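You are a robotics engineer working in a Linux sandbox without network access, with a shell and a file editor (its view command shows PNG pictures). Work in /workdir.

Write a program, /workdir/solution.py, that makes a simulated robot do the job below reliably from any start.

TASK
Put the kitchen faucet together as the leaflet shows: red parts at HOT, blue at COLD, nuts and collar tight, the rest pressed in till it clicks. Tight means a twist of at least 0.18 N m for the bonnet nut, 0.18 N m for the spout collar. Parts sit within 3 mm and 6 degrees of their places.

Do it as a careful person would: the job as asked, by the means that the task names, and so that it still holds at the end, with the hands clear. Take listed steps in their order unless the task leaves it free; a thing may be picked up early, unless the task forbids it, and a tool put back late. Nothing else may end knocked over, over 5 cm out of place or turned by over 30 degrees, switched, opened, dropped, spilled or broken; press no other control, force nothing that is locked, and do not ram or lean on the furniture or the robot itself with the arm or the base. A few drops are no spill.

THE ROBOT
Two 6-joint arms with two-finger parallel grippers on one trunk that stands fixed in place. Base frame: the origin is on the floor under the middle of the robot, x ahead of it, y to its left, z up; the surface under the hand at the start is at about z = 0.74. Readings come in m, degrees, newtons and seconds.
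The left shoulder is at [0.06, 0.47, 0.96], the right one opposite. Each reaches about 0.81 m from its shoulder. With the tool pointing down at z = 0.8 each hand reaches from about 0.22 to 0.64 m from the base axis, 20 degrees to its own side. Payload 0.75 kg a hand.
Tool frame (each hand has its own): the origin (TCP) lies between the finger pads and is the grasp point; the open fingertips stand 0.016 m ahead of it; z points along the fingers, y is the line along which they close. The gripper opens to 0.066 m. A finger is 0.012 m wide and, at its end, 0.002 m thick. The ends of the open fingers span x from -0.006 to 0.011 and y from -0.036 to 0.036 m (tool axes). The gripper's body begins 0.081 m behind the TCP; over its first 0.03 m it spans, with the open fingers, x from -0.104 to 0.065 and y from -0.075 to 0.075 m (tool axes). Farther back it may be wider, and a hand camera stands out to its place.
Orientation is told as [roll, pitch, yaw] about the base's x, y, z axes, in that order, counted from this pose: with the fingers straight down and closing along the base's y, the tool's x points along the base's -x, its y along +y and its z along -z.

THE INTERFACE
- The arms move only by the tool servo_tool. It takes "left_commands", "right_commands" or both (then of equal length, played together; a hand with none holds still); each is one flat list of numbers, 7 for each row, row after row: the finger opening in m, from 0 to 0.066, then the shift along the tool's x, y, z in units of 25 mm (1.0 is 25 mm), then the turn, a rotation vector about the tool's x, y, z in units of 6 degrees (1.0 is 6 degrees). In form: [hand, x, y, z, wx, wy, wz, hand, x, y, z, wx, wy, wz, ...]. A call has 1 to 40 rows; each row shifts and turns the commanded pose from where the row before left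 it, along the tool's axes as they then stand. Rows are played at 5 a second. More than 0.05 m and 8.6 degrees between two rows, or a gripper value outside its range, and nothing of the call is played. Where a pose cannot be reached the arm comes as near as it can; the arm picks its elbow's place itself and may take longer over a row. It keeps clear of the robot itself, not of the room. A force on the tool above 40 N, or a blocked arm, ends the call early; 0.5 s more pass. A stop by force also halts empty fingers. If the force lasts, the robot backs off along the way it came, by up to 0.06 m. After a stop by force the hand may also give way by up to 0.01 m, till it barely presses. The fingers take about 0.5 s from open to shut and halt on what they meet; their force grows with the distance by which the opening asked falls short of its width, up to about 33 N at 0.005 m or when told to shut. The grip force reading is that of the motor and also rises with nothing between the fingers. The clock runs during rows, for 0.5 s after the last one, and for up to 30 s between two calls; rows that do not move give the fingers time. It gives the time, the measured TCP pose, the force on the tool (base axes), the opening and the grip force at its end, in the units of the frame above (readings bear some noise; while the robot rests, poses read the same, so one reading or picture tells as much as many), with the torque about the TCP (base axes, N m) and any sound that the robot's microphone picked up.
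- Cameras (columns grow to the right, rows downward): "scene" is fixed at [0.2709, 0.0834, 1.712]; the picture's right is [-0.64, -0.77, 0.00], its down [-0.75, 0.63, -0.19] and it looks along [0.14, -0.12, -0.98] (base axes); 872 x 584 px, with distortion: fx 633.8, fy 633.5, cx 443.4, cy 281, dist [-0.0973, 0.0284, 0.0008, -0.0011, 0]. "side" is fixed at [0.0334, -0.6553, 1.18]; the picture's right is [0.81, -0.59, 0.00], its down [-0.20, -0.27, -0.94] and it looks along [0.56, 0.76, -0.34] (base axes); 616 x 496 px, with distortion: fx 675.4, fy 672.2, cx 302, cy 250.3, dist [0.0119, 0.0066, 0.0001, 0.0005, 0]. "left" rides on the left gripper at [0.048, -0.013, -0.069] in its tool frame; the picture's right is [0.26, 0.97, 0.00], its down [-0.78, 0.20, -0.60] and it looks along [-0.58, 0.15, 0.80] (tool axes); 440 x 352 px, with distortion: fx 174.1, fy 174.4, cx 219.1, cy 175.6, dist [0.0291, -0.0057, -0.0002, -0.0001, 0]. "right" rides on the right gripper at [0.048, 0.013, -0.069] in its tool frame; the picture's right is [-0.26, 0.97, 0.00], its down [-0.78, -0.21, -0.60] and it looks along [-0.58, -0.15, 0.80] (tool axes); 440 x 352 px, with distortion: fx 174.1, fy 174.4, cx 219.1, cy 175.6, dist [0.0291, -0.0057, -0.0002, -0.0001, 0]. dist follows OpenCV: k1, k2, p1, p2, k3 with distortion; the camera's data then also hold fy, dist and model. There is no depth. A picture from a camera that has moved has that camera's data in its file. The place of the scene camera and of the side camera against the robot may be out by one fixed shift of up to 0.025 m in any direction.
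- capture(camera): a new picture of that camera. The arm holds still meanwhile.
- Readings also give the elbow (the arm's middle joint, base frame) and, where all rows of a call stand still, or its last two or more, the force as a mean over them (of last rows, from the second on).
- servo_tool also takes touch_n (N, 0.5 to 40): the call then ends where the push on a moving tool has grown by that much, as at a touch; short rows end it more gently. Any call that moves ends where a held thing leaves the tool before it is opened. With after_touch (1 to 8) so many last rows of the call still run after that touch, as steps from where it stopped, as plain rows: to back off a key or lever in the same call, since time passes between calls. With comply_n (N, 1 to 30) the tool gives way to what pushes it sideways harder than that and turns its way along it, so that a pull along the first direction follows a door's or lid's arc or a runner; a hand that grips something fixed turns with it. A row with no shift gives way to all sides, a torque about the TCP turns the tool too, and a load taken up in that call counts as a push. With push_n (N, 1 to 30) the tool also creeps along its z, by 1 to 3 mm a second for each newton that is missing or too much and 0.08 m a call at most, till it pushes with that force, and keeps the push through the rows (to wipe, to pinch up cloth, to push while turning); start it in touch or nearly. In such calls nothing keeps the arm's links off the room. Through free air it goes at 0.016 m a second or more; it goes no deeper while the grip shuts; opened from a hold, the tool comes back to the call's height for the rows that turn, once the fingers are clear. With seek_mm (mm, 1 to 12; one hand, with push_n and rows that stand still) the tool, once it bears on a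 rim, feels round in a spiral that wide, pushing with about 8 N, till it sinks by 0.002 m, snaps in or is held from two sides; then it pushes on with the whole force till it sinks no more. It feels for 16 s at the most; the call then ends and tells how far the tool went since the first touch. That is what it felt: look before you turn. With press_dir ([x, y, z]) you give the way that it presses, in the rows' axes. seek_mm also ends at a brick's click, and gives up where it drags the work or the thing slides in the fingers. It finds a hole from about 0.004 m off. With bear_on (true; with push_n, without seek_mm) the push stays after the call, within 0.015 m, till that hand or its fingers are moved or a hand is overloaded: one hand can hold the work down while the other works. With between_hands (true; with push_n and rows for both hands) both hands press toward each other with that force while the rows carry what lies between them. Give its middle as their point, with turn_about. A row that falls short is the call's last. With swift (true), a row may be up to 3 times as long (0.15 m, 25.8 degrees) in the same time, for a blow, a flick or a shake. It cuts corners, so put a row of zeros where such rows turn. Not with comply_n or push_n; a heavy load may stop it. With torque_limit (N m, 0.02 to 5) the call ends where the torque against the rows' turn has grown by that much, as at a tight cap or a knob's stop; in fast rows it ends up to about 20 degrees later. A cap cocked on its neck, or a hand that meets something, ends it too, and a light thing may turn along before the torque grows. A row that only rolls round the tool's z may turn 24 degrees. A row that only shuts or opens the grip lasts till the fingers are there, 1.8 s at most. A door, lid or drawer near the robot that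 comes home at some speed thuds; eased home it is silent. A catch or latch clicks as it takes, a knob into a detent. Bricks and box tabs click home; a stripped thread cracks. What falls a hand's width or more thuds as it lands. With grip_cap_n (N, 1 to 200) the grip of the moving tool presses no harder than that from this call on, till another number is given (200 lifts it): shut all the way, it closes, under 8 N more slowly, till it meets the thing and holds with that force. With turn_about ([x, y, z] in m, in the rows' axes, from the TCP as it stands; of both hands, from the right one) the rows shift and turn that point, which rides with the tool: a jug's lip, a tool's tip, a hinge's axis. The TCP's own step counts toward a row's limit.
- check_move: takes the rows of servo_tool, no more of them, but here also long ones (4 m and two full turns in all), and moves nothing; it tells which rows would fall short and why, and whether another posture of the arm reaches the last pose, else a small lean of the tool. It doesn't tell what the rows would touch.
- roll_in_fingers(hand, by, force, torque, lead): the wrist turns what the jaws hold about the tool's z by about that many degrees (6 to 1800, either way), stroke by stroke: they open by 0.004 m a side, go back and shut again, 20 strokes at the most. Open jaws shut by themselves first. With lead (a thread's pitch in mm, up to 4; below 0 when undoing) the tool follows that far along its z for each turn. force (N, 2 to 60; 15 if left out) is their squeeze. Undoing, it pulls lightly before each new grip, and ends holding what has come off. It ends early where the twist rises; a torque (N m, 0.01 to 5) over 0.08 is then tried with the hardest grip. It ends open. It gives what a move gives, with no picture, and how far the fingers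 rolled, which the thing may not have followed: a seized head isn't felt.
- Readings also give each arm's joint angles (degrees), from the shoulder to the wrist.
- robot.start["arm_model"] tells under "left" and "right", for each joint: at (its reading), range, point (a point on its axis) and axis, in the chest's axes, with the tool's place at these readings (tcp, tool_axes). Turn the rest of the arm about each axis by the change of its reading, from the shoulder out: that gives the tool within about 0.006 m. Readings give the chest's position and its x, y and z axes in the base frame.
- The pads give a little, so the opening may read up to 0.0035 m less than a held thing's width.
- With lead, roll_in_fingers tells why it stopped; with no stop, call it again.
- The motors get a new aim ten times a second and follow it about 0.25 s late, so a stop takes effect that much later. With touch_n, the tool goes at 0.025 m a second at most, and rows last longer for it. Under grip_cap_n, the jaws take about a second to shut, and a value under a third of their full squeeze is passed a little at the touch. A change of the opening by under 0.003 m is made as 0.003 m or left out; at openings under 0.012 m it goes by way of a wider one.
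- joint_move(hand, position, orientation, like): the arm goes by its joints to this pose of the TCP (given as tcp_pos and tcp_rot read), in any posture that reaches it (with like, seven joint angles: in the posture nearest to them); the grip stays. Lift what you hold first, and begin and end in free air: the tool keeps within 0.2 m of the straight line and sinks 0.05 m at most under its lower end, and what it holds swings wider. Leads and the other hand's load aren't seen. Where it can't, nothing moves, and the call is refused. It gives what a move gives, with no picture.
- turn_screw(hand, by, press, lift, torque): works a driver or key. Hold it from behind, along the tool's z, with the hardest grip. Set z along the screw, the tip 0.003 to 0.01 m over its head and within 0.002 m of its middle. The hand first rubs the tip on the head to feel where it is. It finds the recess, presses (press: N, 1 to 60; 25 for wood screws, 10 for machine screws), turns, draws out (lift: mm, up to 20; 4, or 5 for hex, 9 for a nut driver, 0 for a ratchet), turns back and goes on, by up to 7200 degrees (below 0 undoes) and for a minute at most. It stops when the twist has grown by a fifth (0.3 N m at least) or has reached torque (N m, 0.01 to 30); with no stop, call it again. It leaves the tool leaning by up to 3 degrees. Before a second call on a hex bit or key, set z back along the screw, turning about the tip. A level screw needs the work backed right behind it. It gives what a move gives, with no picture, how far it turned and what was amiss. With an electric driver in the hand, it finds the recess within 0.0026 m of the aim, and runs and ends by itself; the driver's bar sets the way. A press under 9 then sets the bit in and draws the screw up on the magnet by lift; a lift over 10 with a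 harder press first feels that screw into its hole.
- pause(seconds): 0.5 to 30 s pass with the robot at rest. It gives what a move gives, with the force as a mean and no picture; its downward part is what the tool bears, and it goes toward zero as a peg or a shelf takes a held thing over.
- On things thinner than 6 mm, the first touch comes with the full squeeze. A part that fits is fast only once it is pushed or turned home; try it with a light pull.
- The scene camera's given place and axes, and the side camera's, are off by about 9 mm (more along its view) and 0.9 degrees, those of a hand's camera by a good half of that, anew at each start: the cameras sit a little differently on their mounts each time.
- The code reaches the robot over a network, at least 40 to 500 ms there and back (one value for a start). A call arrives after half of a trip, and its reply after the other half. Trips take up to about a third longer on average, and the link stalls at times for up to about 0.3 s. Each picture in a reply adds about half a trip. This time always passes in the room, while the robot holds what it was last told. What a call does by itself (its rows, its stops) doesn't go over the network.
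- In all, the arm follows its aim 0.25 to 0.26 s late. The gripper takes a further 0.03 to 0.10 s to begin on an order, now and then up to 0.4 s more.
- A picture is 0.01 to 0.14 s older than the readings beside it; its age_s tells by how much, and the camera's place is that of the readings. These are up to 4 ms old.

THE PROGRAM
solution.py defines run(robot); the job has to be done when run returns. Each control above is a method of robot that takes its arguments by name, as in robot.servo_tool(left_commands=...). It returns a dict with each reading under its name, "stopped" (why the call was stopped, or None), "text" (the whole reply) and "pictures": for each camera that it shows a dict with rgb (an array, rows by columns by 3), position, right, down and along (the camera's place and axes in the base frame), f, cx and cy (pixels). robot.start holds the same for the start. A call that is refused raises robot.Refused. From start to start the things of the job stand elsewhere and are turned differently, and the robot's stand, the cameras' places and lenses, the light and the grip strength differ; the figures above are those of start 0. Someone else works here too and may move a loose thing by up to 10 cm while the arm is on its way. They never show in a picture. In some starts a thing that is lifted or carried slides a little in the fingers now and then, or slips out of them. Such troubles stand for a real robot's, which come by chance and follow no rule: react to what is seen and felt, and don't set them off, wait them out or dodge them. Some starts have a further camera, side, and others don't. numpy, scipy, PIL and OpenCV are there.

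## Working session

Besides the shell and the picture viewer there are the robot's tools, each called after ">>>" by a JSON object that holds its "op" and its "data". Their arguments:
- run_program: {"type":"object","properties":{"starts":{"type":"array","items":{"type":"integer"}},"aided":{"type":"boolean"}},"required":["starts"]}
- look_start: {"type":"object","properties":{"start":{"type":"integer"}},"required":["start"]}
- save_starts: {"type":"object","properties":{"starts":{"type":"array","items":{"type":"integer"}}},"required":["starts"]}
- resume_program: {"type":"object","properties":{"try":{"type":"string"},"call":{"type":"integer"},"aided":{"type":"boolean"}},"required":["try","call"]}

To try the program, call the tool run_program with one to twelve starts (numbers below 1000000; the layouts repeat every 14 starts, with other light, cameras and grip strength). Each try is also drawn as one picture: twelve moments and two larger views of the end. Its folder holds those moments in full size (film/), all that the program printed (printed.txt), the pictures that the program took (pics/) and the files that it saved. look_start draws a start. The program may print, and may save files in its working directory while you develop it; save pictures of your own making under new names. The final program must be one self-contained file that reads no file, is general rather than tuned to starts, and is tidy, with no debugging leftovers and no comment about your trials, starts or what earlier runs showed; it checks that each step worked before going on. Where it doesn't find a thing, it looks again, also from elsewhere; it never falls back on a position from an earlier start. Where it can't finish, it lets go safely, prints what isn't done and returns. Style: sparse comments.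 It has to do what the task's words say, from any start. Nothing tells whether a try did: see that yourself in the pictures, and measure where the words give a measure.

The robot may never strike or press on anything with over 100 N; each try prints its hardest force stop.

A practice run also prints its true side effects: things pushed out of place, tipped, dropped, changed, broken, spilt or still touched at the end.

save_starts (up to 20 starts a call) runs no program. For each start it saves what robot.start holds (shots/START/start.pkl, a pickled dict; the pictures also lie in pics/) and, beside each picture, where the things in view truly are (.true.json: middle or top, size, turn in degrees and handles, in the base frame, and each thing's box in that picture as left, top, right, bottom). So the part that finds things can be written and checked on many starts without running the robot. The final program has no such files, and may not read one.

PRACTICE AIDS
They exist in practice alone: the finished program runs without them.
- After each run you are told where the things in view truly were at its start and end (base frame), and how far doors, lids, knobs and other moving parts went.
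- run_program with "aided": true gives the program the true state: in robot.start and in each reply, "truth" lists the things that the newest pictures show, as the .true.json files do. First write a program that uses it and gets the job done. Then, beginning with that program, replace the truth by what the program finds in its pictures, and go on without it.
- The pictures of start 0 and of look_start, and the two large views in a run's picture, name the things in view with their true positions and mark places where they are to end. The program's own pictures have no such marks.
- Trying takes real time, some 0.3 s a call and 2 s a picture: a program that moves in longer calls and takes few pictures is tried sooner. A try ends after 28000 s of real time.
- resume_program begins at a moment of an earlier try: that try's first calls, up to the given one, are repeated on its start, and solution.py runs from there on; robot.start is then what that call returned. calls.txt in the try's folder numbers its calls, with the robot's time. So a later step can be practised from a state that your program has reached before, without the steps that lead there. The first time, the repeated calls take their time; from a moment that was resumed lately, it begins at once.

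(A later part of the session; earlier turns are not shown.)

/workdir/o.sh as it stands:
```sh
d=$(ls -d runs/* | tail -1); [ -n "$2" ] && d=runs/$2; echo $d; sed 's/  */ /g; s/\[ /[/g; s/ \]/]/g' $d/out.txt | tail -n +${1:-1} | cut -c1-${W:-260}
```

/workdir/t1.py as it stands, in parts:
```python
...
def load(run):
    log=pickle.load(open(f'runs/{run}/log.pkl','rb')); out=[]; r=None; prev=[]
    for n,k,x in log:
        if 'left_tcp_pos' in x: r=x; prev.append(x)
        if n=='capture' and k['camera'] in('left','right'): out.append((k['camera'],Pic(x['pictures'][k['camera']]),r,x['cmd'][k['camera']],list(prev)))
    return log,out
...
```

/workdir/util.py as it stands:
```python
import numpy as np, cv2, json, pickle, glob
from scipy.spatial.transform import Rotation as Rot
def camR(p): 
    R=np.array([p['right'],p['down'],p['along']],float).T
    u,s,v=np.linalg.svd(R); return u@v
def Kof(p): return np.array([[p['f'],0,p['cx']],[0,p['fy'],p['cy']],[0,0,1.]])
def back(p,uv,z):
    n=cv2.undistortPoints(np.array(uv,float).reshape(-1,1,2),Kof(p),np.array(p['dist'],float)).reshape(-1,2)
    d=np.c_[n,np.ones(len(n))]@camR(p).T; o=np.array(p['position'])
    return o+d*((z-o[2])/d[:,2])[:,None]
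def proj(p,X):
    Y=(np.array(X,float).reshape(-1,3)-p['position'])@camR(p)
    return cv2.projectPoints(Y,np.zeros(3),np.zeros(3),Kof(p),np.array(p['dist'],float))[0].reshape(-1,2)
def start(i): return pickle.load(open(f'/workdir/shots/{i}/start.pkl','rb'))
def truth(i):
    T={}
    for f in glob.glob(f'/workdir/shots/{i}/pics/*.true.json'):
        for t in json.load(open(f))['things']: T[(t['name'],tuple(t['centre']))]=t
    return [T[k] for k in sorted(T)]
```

```bash
cd /workdir; sh o.sh 1 022_start32; python - <<'EOF'
import pickle
for n,name,k,r in pickle.load(open(f'runs/022_start32/log.pkl','rb')):
    if r.get('stopped'): print(n,name,r['text'][:900])
EOF
grep -c False runs/022*/out.txt
```

```text
runs/022_start32
fingers True
left 0 False [0. 0. 0. 0. -0. 0.] 3.4 {'stopped': 'stopped (left hand): the arm was blocked; the commanded pose is now the measured one', 'stopped (left hand)': 'the arm was blocked; the commanded pose is now the measured one'}
left 1 False [0. -0. 0. -0. 0. 0.] 3.3 
left 2 False [-0. -0. 0. 0. -0. 0.] 3.2 {'stopped': 'stopped in row 31 (left hand): the force on the tool passed its limit at 42 N (the readings are from after the'}
left 3 True [6.3 -9.2 -2.8 -0.6 0. -0.6] 3.3 
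left 4 True [-3.3 5.6 -0. 1.1 0.6 -0.2] 0.3 
left 5 True [0.2 0.2 -0.4 -0.1 0.1 0.1] 0.0 
left 6 True [-0. 0.4 -0.4 0.1 0. -0.] 0.0 
left 7 True [0. -0.1 -0.1 -0. 0. -0.] 0.0 
[-9.02 -0.46 -0.51] [0.26 -0.07 0.08 -0.87 0.49 1.57] [-2.08 2.27 -2.99 -0.13 -0.21 0.25]
fingers True
right 0 True [3.2 -8.3 -4.7 -1.5 0.1 -1.4] 3.5 
right 1 True [0.6 -1.8 -0. -0.9 -0. -0.1] 0.2 
right 2 True [-0.4 0.1 0.3 -0.1 -0. 0.1] 0.0 
right 3 True [-1.1 0.4 0.6 0. 0. 0.1] 0.0 
right 4 True [0.6 -0.8 -0.5 0.1 -0. -0.] 0.0 
right 5 True [0.5 0. 0.3 -0.1 -0. -0.1] 0.0 
right 6 True [-0.5 0. -0.7 -0.1 -0.1 0.] 0.0 
right 7 True [-0.1 -0.3 0.3 -0.1 -0.1 -0.2] 0.0 
[-9.6 2.31 1.96] [0.35 -0.48 1.4 -1.18 -1.59 -0.85] [1.69 -1.31 8.47 -0.72 -0.48 -0.24]
CHECKPOINT cal 59
2 joint_move time: 3.9
left_tcp_pos: [0.5015, 0.3999, 1.0489]
left_tcp_rot: [2.7, -4.4, 10.6]
left_force: [4.0, 1.1, 0.3]
left_wrist_torque: [-0.15, 0.01, 0.19]
left_width: 0.066
left_gripper_force: 0.0
left_joint angles: [10.7, 15.1, 0.0, 72.3, -4.1, 89.6, 21.4]
left_elbow: [0.194, 0.4441, 1.2338]
right_tcp_pos: [0.2505, -0.2987, 1.0034]
right_tcp_rot: [0.5, -0.6, -0.4]
right_force: [2.2, 2.5, 1.4]
right_wrist_torque: [-0.01, 0.04, -0.08]
right_width: 0.066
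right_gripper_force: 0.0
right_joint angles: [42.0, -18.7, 0.0, 120.2, 0.0, 77.7, 42.3]
right_elbow: [0.0301, -0.4971, 1.2629]
chest position: [-0.0001, -0.0005, 0.96]
chest axes: [[1.0, -0.0012, 0.0], [0.0012, 1.0, 0.0002], [0.0, -0.0002, 1.0]]
stops so far: 1
stopped (left hand): the arm was blocked; the commanded pose is now the measured one
7 servo_tool time: 24.2
left_tcp_pos: [0.4951, 0.4304, 1.0384]
left_tcp_rot: [5.6, -0.3, 70.4]
left_force: [-1.8, -0.3, 3.9]
left_wrist_torque: [-0.07, -0.76, -0.27]
left_width: 0.0642
left_gripper_force: 0.3
left_joint angles: [5.9, 19.4, 0.0, 67.9, -1.5, 98.1, 76.2]
left_elbow: [0.2149, 0.4539, 1.223]
right_tcp_pos: [0.2508, -0.2982, 1.0034]
right_tcp_rot: [0.5, -0.6, -0.3]
right_force: [0.0, 0.3, 0.1]
right_wrist_torque: [-0.05, 0.03, -0.03]
right_width: 0.066
right_gripper_force: 0.0
right_joint angles: [42.0, -18.7, 0.0, 120.3, 0.0, 77.7, 42.3]
right_elbow: [0.0301, -0.4971, 1.2629]
left joints allow a turn about the tool's z of: [250.0, -90.0]
chest position: [-0.0004, 0.0001, 0.9601]
chest axes: [[1.0, -0.0002, 0.0004], [0.0002, 1.0, 0.0], [-0.0004, 0.0, 1.0]]
stops so far: 2, the hardest at 42 N
stopped in row 31 (left hand): the force on the tool passed its limit at 42 N (the readings are fr
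runs/022_start28/out.txt:0
runs/022_start29/out.txt:0
runs/022_start30/out.txt:0
runs/022_start31/out.txt:0
runs/022_start32/out.txt:3
runs/022_start33/out.txt:0
runs/022_start34/out.txt:0
```

View /workdir/runs/022_start32/film.png

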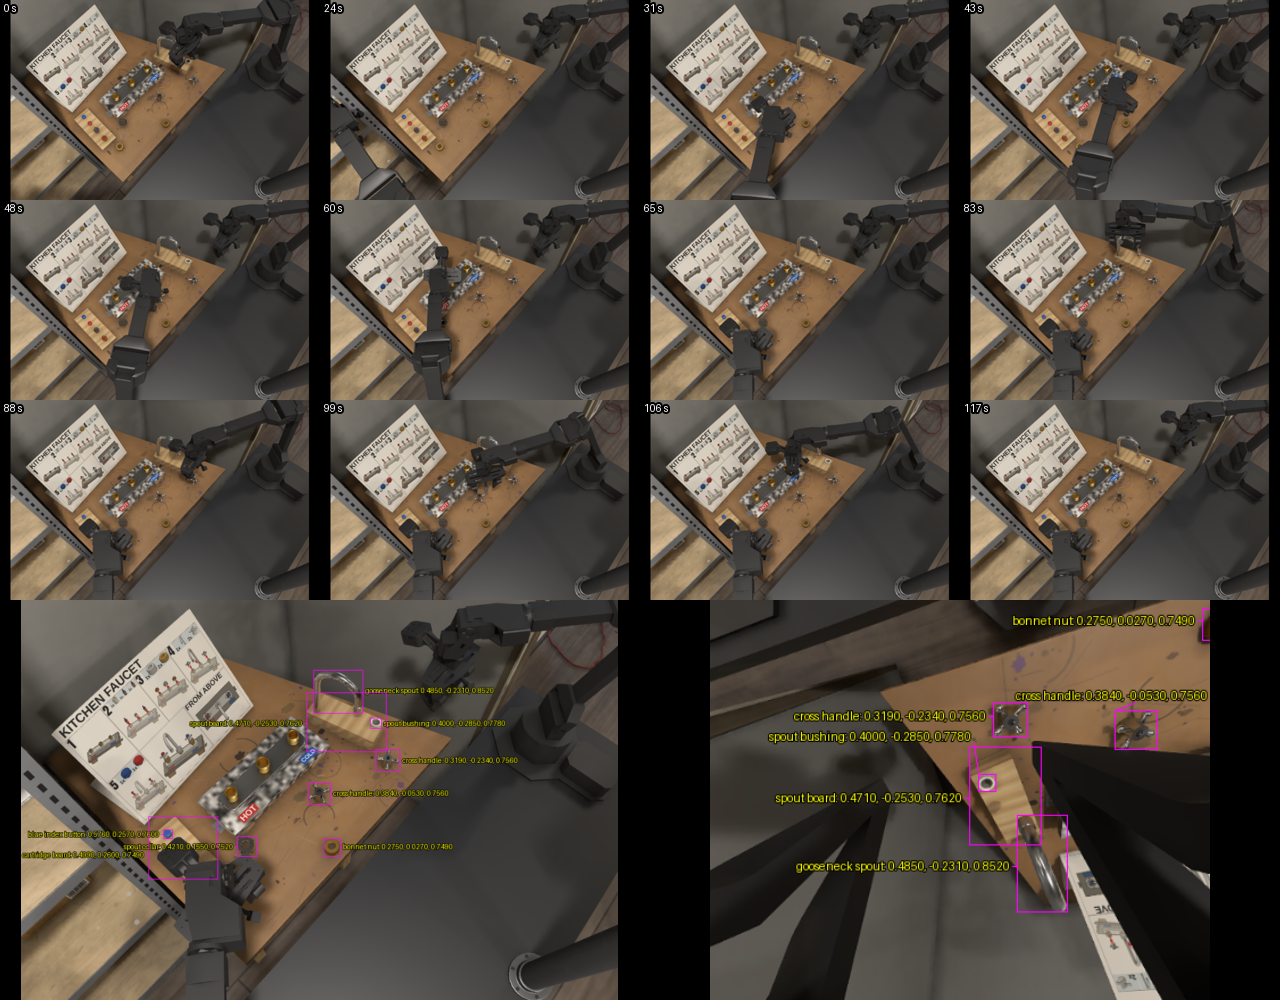

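```bash
cd /workdir; python - <<'EOF'
import pickle
for run in ('022_start32','022_start28','022_start29','022_start30','022_start31'):
  for n,name,k,r in pickle.load(open(f'runs/{run}/log.pkl','rb'))[:2]:
    print(run,n,name,{a:[round(x,3) for x in b] if isinstance(b,list) else b for a,b in k.items()},r['time'],r['left_tcp_pos'],r['left_joint angles'])
EOF
ls runs/022_start32/film runs/022_start32/pics | head -30
```

```text
022_start32 1 joint_move {'hand': 'right', 'position': [0.252, -0.299, 1.008], 'orientation': [1.157, -1.179, -0.078], 'like': [41.656, -19.425, 0.0, 120.035, 0.11, 77.773, 41.656]} 1.7 [0.3405, 0.698, 1.059] [-39.0, 0.7, 0.0, 89.3, -0.1, 90.5, -38.9]
022_start32 2 joint_move {'hand': 'left', 'position': [0.371, 0.11, 1.052], 'orientation': [-1.019, -6.298, -14.854], 'like': [50.341, 19.624, 0.0, 65.041, -2.796, 89.65, 35.27]} 3.9 [0.5015, 0.3999, 1.0489] [10.7, 15.1, 0.0, 72.3, -4.1, 89.6, 21.4]
022_start28 1 joint_move {'hand': 'right', 'position': [0.252, -0.299, 1.008], 'orientation': [1.156, -1.18, -0.078], 'like': [41.648, -19.394, 0.0, 119.948, 0.11, 77.824, 41.631]} 1.6 [0.2608, 0.1268, 1.1002] [59.6, 9.3, 0.0, 70.4, 0.1, 101.7, 59.4]
022_start28 2 joint_move {'hand': 'left', 'position': [0.371, 0.11, 1.052], 'orientation': [-1.019, -6.298, -14.854], 'like': [50.321, 19.622, 0.0, 65.005, -2.787, 89.689, 35.252]} 2.6 [0.3673, 0.1123, 1.0432] [50.5, 20.0, 0.0, 66.0, -2.8, 90.1, 36.0]
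022_start29 1 joint_move {'hand': 'right', 'position': [0.252, -0.299, 1.008], 'orientation': [1.157, -1.179, -0.078], 'like': [41.667, -19.417, 0.0, 119.997, 0.114, 77.801, 41.655]} 1.6 [0.3233, 0.1434, 1.0526] [51.1, 12.7, 0.0, 74.9, 0.2, 93.6, 50.9]
022_start29 2 joint_move {'hand': 'left', 'position': [0.371, 0.11, 1.052], 'orientation': [-1.019, -6.298, -14.854], 'like': [50.34, 19.596, 0.0, 65.067, -2.795, 89.647, 35.275]} 2.8 [0.3664, 0.1109, 1.0423] [50.6, 20.1, 0.0, 66.0, -2.5, 90.1, 35.6]
022_start30 1 joint_move {'hand': 'right', 'position': [0.252, -0.299, 1.008], 'orientation': [1.157, -1.179, -0.078], 'like': [41.69, -19.419, 0.0, 119.99, 0.11, 77.822, 41.69]} 1.6 [0.3134, 0.1639, 1.0793] [50.3, 8.6, 0.0, 75.4, 0.2, 97.4, 50.1]
022_start30 2 joint_move {'hand': 'left', 'position': [0.371, 0.11, 1.052], 'orientation': [-1.019, -6.298, -14.854], 'like': [50.338, 19.579, 0.0, 65.055, -2.793, 89.673, 35.264]} 2.7 [0.3674, 0.113, 1.0424] [50.3, 19.9, 0.0, 66.4, -2.6, 89.9, 35.7]
022_start31 1 joint_move {'hand': 'right', 'position': [0.252, -0.299, 1.008], 'orientation': [1.157, -1.179, -0.078], 'like': [41.687, -19.37, 0.0, 119.951, 0.114, 77.796, 41.672]} 1.6 [0.2638, 0.1212, 1.0868] [59.7, 10.2, 0.0, 71.8, 0.0, 99.3, 59.5]
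022_start31 2 joint_move {'hand': 'left', 'position': [0.371, 0.11, 1.052], 'orientation': [-1.019, -6.298, -14.854], 'like': [50.314, 19.563, 0.0, 65.105, -2.794, 89.641, 35.251]} 2.9 [0.3679, 0.1124, 1.0427] [50.4, 20.0, 0.0, 66.1, -2.6, 89.9, 35.8]
runs/022_start32/film:
00_0s.png
01_24s.png
02_31s.png
03_43s.png
04_48s.png
05_60s.png
06_65s.png
07_83s.png
08_88s.png
09_99s.png
10_106s.png
11_117s.png

runs/022_start32/pics:
000_left.json
000_left.png
000_right.json
000_right.png
000_scene.json
000_scene.png
000_side.json
000_side.png
003_left.json
003_left.png
004_left.json
004_left.png
007_left.json
007_left.png
010_left.json
```

View /workdir/shots/4/pics/000_scene.png

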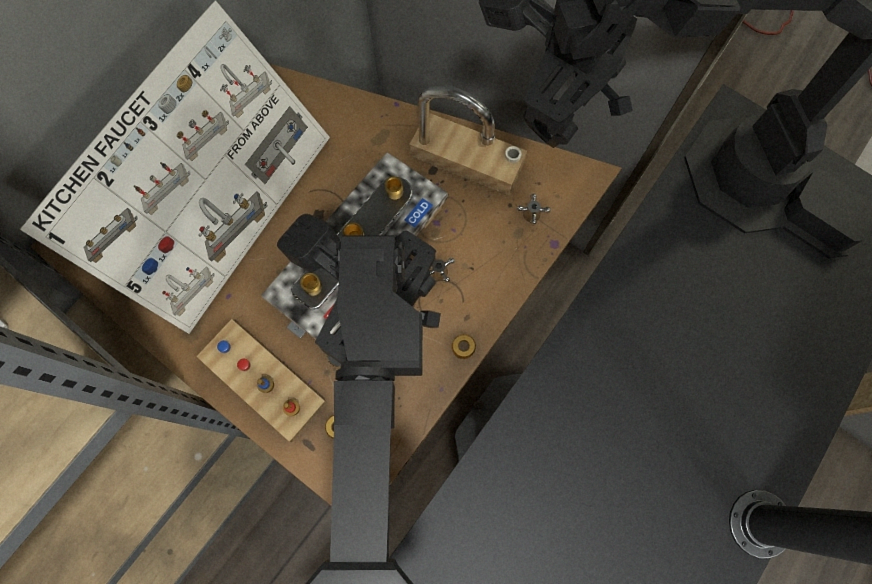

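>>> {"op": "save_starts", "data": {"starts": [32,42,43,44,45,46,47,48,49,50,51,52,53,54,55,56,57,58,59,60]}}

```text
shots/32: start.pkl, pics/000_scene.true.json, pics/000_right.true.json, pics/000_left.true.json, pics/000_side.true.json
shots/42: start.pkl, pics/000_scene.true.json, pics/000_right.true.json, pics/000_left.true.json, pics/000_side.true.json
shots/43: start.pkl, pics/000_scene.true.json, pics/000_right.true.json, pics/000_left.true.json, pics/000_side.true.json
shots/44: start.pkl, pics/000_scene.true.json, pics/000_right.true.json, pics/000_left.true.json, pics/000_side.true.json
shots/45: start.pkl, pics/000_scene.true.json, pics/000_right.true.json, pics/000_left.true.json, pics/000_side.true.json
shots/46: start.pkl, pics/000_scene.true.json, pics/000_right.true.json, pics/000_left.true.json, pics/000_side.true.json
shots/47: start.pkl, pics/000_scene.true.json, pics/000_right.true.json, pics/000_left.true.json, pics/000_side.true.json
shots/48: start.pkl, pics/000_scene.true.json, pics/000_right.true.json, pics/000_left.true.json, pics/000_side.true.json
shots/49: start.pkl, pics/000_scene.true.json, pics/000_right.true.json, pics/000_left.true.json, pics/000_side.true.json
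shots/50: start.pkl, pics/000_scene.true.json, pics/000_right.true.json, pics/000_left.true.json, pics/000_side.true.json
shots/51: start.pkl, pics/000_scene.true.json, pics/000_right.true.json, pics/000_left.true.json, pics/000_side.true.json
shots/52: start.pkl, pics/000_scene.true.json, pics/000_right.true.json, pics/000_left.true.json, pics/000_side.true.json
shots/53: start.pkl, pics/000_scene.true.json, pics/000_right.true.json, pics/000_left.true.json, pics/000_side.true.json
shots/54: start.pkl, pics/000_scene.true.json, pics/000_right.true.json, pics/000_left.true.json, pics/000_side.true.json
shots/55: start.pkl, pics/000_scene.true.json, pics/000_right.true.json, pics/000_left.true.json, pics/000_side.true.json
shots/56: start.pkl, pics/000_scene.true.json, pics/000_right.true.json, pics/000_left.true.json, pics/000_side.true.json
shots/57: start.pkl, pics/000_scene.true.json, pics/000_right.true.json, pics/000_left.true.json, pics/000_side.true.json
shots/58: start.pkl, pics/000_scene.true.json, pics/000_right.true.json, pics/000_left.true.json, pics/000_side.true.json
shots/59: start.pkl, pics/000_scene.true.json, pics/000_right.true.json, pics/000_left.true.json, pics/000_side.true.json
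shots/60: start.pkl, pics/000_scene.true.json, pics/000_right.true.json, pics/000_left.true.json, pics/000_side.true.json
```

>>> {"op": "save_starts", "data": {"starts": [61,62,63,64,65,66,67,68,69,70,71,72,73,74,75,76,77,78,79,80]}}

```text
shots/61: start.pkl, pics/000_scene.true.json, pics/000_right.true.json, pics/000_left.true.json, pics/000_side.true.json
shots/62: start.pkl, pics/000_scene.true.json, pics/000_right.true.json, pics/000_left.true.json, pics/000_side.true.json
shots/63: start.pkl, pics/000_scene.true.json, pics/000_right.true.json, pics/000_left.true.json, pics/000_side.true.json
shots/64: start.pkl, pics/000_scene.true.json, pics/000_right.true.json, pics/000_left.true.json, pics/000_side.true.json
shots/65: start.pkl, pics/000_scene.true.json, pics/000_right.true.json, pics/000_left.true.json, pics/000_side.true.json
shots/66: start.pkl, pics/000_scene.true.json, pics/000_right.true.json, pics/000_left.true.json, pics/000_side.true.json
shots/67: start.pkl, pics/000_scene.true.json, pics/000_right.true.json, pics/000_left.true.json, pics/000_side.true.json
shots/68: start.pkl, pics/000_scene.true.json, pics/000_right.true.json, pics/000_left.true.json, pics/000_side.true.json
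shots/69: start.pkl, pics/000_scene.true.json, pics/000_right.true.json, pics/000_left.true.json, pics/000_side.true.json
shots/70: start.pkl, pics/000_scene.true.json, pics/000_right.true.json, pics/000_left.true.json, pics/000_side.true.json
shots/71: start.pkl, pics/000_scene.true.json, pics/000_right.true.json, pics/000_left.true.json, pics/000_side.true.json
shots/72: start.pkl, pics/000_scene.true.json, pics/000_right.true.json, pics/000_left.true.json, pics/000_side.true.json
shots/73: start.pkl, pics/000_scene.true.json, pics/000_right.true.json, pics/000_left.true.json, pics/000_side.true.json
shots/74: start.pkl, pics/000_scene.true.json, pics/000_right.true.json, pics/000_left.true.json, pics/000_side.true.json
shots/75: start.pkl, pics/000_scene.true.json, pics/000_right.true.json, pics/000_left.true.json, pics/000_side.true.json
shots/76: start.pkl, pics/000_scene.true.json, pics/000_right.true.json, pics/000_left.true.json, pics/000_side.true.json
shots/77: start.pkl, pics/000_scene.true.json, pics/000_right.true.json, pics/000_left.true.json, pics/000_side.true.json
shots/78: start.pkl, pics/000_scene.true.json, pics/000_right.true.json, pics/000_left.true.json, pics/000_side.true.json
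shots/79: start.pkl, pics/000_scene.true.json, pics/000_right.true.json, pics/000_left.true.json, pics/000_side.true.json
shots/80: start.pkl, pics/000_scene.true.json, pics/000_right.true.json, pics/000_left.true.json, pics/000_side.true.json
```

```bash
cd /workdir; python - <<'EOF'
import util,os
for i in sorted(int(d) for d in os.listdir('shots') if int(d)>13):
    s=util.start(i); print(i,i%14,s['left_tcp_pos'],s['left_tcp_rot'],s['right_tcp_pos'],s['right_tcp_rot'],'side' in s['pictures'],s['left_width'])
EOF
```

```text
32 4 [0.3409, 0.6983, 1.0589] [-0.2, 0.4, 0.2] [0.3252, -0.1365, 1.0354] [-0.9, 0.8, 0.3] True 0.066
42 0 [0.3363, 0.1071, 1.0129] [1.0, 0.8, -0.2] [0.3333, -0.1159, 1.0136] [-0.9, 0.8, 0.4] True 0.066
43 1 [0.3303, 0.1261, 1.0135] [1.0, 0.8, -0.2] [0.3149, -0.1607, 1.0416] [-0.9, 0.7, 0.2] True 0.066
44 2 [0.3313, 0.1226, 1.0388] [0.9, 0.7, -0.1] [0.3268, -0.1345, 1.0541] [-1.0, 0.8, 0.2] True 0.0659
45 3 [0.2626, 0.1244, 1.087] [1.0, 0.6, -0.2] [0.3108, -0.1693, 1.1127] [-0.8, 0.5, 0.3] True 0.066
46 4 [0.3207, 0.1493, 1.0143] [0.9, 0.7, -0.2] [0.3136, -0.1624, 1.0878] [-0.9, 0.8, 0.3] True 0.066
47 5 [0.2589, 0.1307, 1.1019] [1.0, 0.6, -0.2] [0.3267, -0.1342, 1.0136] [-1.0, 0.8, 0.2] True 0.066
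48 6 [0.2635, 0.1216, 1.09] [1.1, 0.6, -0.2] [0.3211, -0.1481, 1.036] [-0.8, 0.7, 0.1] True 0.066
49 7 [0.275, 0.0919, 1.0702] [1.1, 0.7, -0.2] [0.3338, -0.113, 1.0133] [-1.0, 0.7, 0.2] True 0.066
50 8 [0.3214, 0.1479, 1.0497] [1.0, 0.8, -0.2] [0.3292, -0.1276, 1.0386] [-0.9, 0.8, 0.3] True 0.066
51 9 [0.328, 0.1334, 1.0139] [1.0, 0.7, -0.1] [0.3122, -0.1657, 1.0855] [-0.9, 0.8, 0.1] True 0.066
52 10 [0.3258, 0.1378, 1.0137] [1.0, 0.7, -0.2] [0.3052, -0.179, 1.065] [-0.9, 0.7, 0.1] True 0.0659
53 11 [0.3298, 0.1283, 1.0139] [0.9, 0.6, -0.1] [0.3001, -0.1885, 1.1019] [-0.9, 0.6, 0.1] True 0.066
54 12 [0.3404, 0.0924, 1.0128] [1.1, 0.9, -0.3] [0.3119, -0.1661, 1.0594] [-0.9, 0.7, 0.3] True 0.066
55 13 [0.3146, 0.1628, 1.0875] [1.0, 0.8, -0.2] [0.3303, -0.125, 1.0136] [-1.0, 0.8, 0.2] True 0.066
56 0 [0.3319, 0.7114, 1.0617] [-1.1, 1.2, 0.1] [0.3066, -0.1767, 1.0627] [-0.9, 0.7, 0.2] True 0.066
57 1 [0.3299, 0.1278, 1.0473] [1.0, 0.8, -0.2] [0.2721, -0.097, 1.0668] [-0.9, 0.6, 0.2] True 0.0661
58 2 [0.3228, 0.1448, 1.0452] [1.0, 0.9, -0.1] [0.32, -0.1504, 1.0364] [-0.9, 0.8, 0.1] True 0.0659
59 3 [0.338, 0.1037, 1.0132] [1.0, 0.8, -0.3] [0.3677, -0.1976, 1.0398] [-0.8, 0.9, 0.3] True 0.066
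60 4 [0.3371, 0.1051, 1.0132] [1.0, 0.8, -0.2] [0.3079, -0.1737, 1.1094] [-0.9, 0.8, 0.3] True 0.0659
61 5 [0.2606, 0.1275, 1.0849] [1.0, 0.6, -0.3] [0.3297, -0.127, 1.0548] [-0.9, 0.8, 0.3] True 0.0659
62 6 [0.263, 0.1234, 1.0701] [1.1, 0.6, -0.2] [0.3296, -0.1268, 1.0138] [-0.9, 0.8, 0.2] True 0.0661
63 7 [0.3737, 0.1875, 1.0139] [0.8, 0.9, -0.1] [0.3323, -0.1183, 1.0133] [-1.0, 0.8, 0.3] True 0.0661
64 8 [0.3228, 0.1437, 1.0135] [1.0, 0.8, -0.1] [0.3366, -0.1052, 1.0459] [-1.0, 0.8, 0.4] True 0.066
65 9 [0.3222, 0.1471, 1.0392] [0.9, 0.7, -0.1] [0.2646, -0.1168, 1.066] [-1.0, 0.7, 0.3] True 0.0659
66 10 [0.3327, 0.1205, 1.0138] [1.0, 0.6, -0.2] [0.2713, -0.1002, 1.0624] [-0.9, 0.6, 0.2] True 0.066
67 11 [0.3262, 0.138, 1.0138] [0.9, 0.7, -0.1] [0.3089, -0.1724, 1.055] [-0.9, 0.7, 0.1] True 0.0659
68 12 [0.3215, 0.1464, 1.0146] [0.9, 0.8, -0.2] [0.3617, -0.2083, 1.0146] [-0.8, 0.8, 0.2] True 0.066
69 13 [0.3714, 0.1905, 1.0139] [0.9, 1.0, -0.2] [0.3225, -0.1449, 1.014] [-1.0, 0.7, 0.1] True 0.0661
70 0 [0.3334, 0.1169, 1.0411] [1.0, 0.8, -0.2] [0.3202, -0.1496, 1.0497] [-0.9, 0.7, 0.4] True 0.066
71 1 [0.3269, 0.1354, 1.0493] [1.0, 0.8, -0.1] [0.3256, -0.1367, 1.06] [-0.8, 0.6, 0.2] True 0.0661
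72 2 [0.3321, 0.1211, 1.0465] [1.0, 0.8, -0.2] [0.3702, -0.1928, 1.014] [-0.8, 1.0, 0.1] True 0.066
73 3 [0.3218, 0.1484, 1.0385] [1.0, 0.7, -0.2] [0.3241, -0.1398, 1.0138] [-0.9, 0.7, 0.2] True 0.0659
74 4 [0.322, 0.1471, 1.0541] [1.0, 0.8, -0.2] [0.3154, -0.1592, 1.0439] [-0.9, 0.8, 0.3] True 0.0661
75 5 [0.3316, 0.1229, 1.0519] [1.0, 0.8, -0.3] [0.3302, -0.1249, 1.0472] [-1.0, 0.8, 0.3] True 0.066
76 6 [0.2651, 0.1186, 1.0777] [1.1, 0.6, -0.2] [0.2633, -0.1205, 1.0907] [-1.0, 0.6, 0.2] True 0.066
77 7 [0.3345, 0.1153, 1.0427] [1.0, 0.8, -0.2] [0.373, -0.1863, 1.0136] [-0.8, 0.9, 0.2] True 0.066
78 8 [0.3318, 0.1212, 1.0131] [1.1, 0.8, -0.2] [0.262, -0.1222, 1.0696] [-0.9, 0.5, 0.3] True 0.0659
79 9 [0.3353, 0.1126, 1.0134] [1.1, 0.8, -0.1] [0.3258, -0.1358, 1.0138] [-0.9, 0.8, 0.2] True 0.0661
80 10 [0.2693, 0.108, 1.0835] [1.1, 0.6, -0.1] [0.3307, -0.1232, 1.0414] [-1.0, 0.7, 0.3] True 0.0659
```

View /workdir/runs/022_start32/pics/000_side.png

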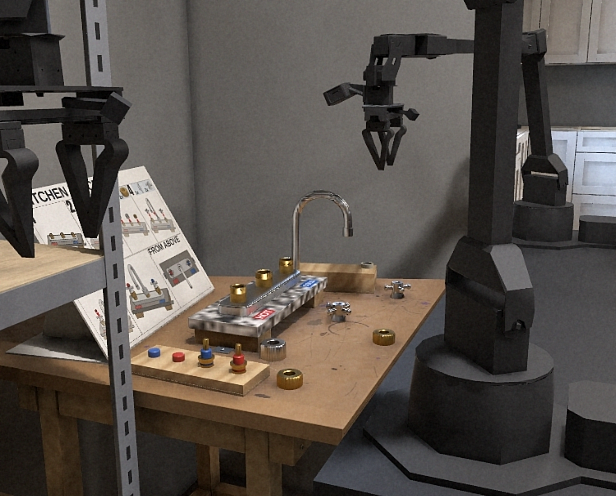

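```bash
cd /workdir && ls -la . src && cat src/a_geom.py
```

```text
.:
total 400
drwxr-xr-x  9 agent agent  4096 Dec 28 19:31 .
drwxr-xr-x 22 root  root   4096 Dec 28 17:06 ..
drwxr-xr-x  2 agent agent  4096 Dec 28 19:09 __pycache__
-rw-r--r--  1 agent agent   476 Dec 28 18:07 axes006.pkl
-rw-r--r--  1 agent agent  2358 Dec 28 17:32 ba0.py
-rw-r--r--  1 agent agent   457 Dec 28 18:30 cams010.pkl
-rw-r--r--  1 agent agent  2726 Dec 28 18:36 dev.py
-rw-r--r--  1 agent agent  2583 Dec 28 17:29 devlib.py
-rw-r--r--  1 agent agent  7089 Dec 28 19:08 exp.py
-rw-r--r--  1 agent agent  2143 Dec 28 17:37 fauc.py
-rw-r--r--  1 agent agent 80056 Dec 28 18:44 fr.pkl
-rw-r--r--  1 agent agent  1129 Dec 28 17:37 kin.py
-rw-r--r--  1 agent agent   507 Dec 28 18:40 lg.py
-rw-r--r--  1 agent agent   963 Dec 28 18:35 lib.py
-rw-r--r--  1 agent agent  1478 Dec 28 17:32 mont.py
-rw-r--r--  1 agent agent   152 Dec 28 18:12 o.sh
drwxr-xr-x  2 agent agent  4096 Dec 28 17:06 pics
-rw-r--r--  1 agent agent   896 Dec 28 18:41 plot.py
-rw-r--r--  1 agent agent 78163 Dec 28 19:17 probeA.pkl
drwxr-xr-x 33 agent agent  4096 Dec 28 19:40 runs
-rw-r--r--  1 agent agent   888 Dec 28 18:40 sh.py
drwxr-xr-x 56 agent agent  4096 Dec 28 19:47 shots
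-rw-r--r--  1 agent agent  1299 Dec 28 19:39 solution.py
drwxr-xr-x  2 agent agent  4096 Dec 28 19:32 src
drwxr-xr-x  3 agent agent  4096 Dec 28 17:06 start0
-rw-r--r--  1 agent agent  2625 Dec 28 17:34 t1.py
-rw-r--r--  1 agent agent  1425 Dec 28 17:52 t10.py
-rw-r--r--  1 agent agent  1775 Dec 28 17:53 t11.py
-rw-r--r--  1 agent agent   704 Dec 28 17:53 t12.py
-rw-r--r--  1 agent agent  1292 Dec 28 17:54 t13.py
-rw-r--r--  1 agent agent   787 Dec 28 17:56 t14.py
-rw-r--r--  1 agent agent   330 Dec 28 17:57 t15.py
-rw-r--r--  1 agent agent   729 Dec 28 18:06 t16.py
-rw-r--r--  1 agent agent  2160 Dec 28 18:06 t17.py
-rw-r--r--  1 agent agent  3265 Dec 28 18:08 t18.py
-rw-r--r--  1 agent agent  1219 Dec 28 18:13 t19.py
-rw-r--r--  1 agent agent  3398 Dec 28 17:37 t2.py
-rw-r--r--  1 agent agent  1114 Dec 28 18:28 t20.py
-rw-r--r--  1 agent agent   861 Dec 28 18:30 t21.py
-rw-r--r--  1 agent agent   686 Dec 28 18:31 t22.py
-rw-r--r--  1 agent agent  2798 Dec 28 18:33 t23.py
-rw-r--r--  1 agent agent  1098 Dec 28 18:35 t24.py
-rw-r--r--  1 agent agent  1294 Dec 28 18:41 t25.py
-rw-r--r--  1 agent agent  2035 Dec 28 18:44 t26.py
-rw-r--r--  1 agent agent   785 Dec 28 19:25 t27.py
-rw-r--r--  1 agent agent  1295 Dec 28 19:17 t28.py
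-rw-r--r--  1 agent agent   728 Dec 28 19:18 t29.py
-rw-r--r--  1 agent agent   744 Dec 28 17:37 t3.py
-rw-r--r--  1 agent agent  1623 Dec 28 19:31 t30.py
-rw-r--r--  1 agent agent  3182 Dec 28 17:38 t4.py
-rw-r--r--  1 agent agent   983 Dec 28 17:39 t5.py
-rw-r--r--  1 agent agent  1339 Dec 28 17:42 t6.py
-rw-r--r--  1 agent agent   301 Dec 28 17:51 t6q.py
-rw-r--r--  1 agent agent   290 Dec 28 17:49 t7.py
-rw-r--r--  1 agent agent  1527 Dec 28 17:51 t8.py
-rw-r--r--  1 agent agent  1828 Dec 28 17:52 t9.py
-rw-r--r--  1 agent agent  4660 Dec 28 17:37 trk.py
-rw-r--r--  1 agent agent   989 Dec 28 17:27 util.py
drwxr-xr-x  2 agent agent  4096 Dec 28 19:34 v

src:
total 56
drwxr-xr-x 2 agent agent  4096 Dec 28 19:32 .
drwxr-xr-x 9 agent agent  4096 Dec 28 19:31 ..
-rw-r--r-- 1 agent agent  1554 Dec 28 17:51 a_geom.py
-rw-r--r-- 1 agent agent  9093 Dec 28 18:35 b_vision.py
-rw-r--r-- 1 agent agent 10444 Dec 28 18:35 c_models.py
-rw-r--r-- 1 agent agent 13456 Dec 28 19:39 d_arm.py
-rw-r--r-- 1 agent agent  3857 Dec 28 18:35 e_room.py
import itertools

import cv2
import numpy as np
from numpy.linalg import inv, norm, solve
from scipy.spatial.transform import Rotation

MM, DEG = 1e-3, np.pi / 180
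UP = np.array([0., 0., 1.])
DOWNWARD = np.diag([-1., 1., -1.])


# ---------------------------------------------------------------- geometry

def expm(v):
    return cv2.Rodrigues(np.asarray(v, float))[0]


def logm(R):
    return Rotation.from_matrix(R).as_rotvec()


def pose(p=(0, 0, 0), R=np.eye(3)):
    T = np.eye(4)
    T[:3, :3], T[:3, 3] = R, p
    return T


def twist(v):
    return pose(v[:3], expm(v[3:]))


def untwist(T):
    return np.r_[T[:3, 3], logm(T[:3, :3])]


def upright(p, yaw=0.):
    return pose(p, expm(UP * yaw))


def apply(T, P):
    return np.asarray(P) @ T[:3, :3].T + T[:3, 3]


def adjoint(T):
    """Carries a small twist from T's own frame to the outer one."""
    R = T[:3, :3]
    return np.block([[R, np.cross(T[:3, 3], R.T).T], [np.zeros((3, 3)), R]])


def nearest_rotation(columns):
    u, _, v = np.linalg.svd(np.array(columns, float).T)
    return u @ v


def spread(mm, deg):
    """Covariance of a pose from its standard deviations."""
    return np.diag(np.r_[np.ones(3) * mm * MM, np.ones(3) * deg * DEG] ** 2)


def wrap(a, period=2 * np.pi):
    return (a + period / 2) % period - period / 2


def heading(a):
    return np.array([np.cos(a), np.sin(a), 0.])


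def hand_pose(p, azimuth, lean=0.):
    """Tool pose with the fingers down, leaning toward the azimuth."""
    return pose(p, expm(UP * azimuth) @ expm([0, -lean, 0]) @ DOWNWARD)
```

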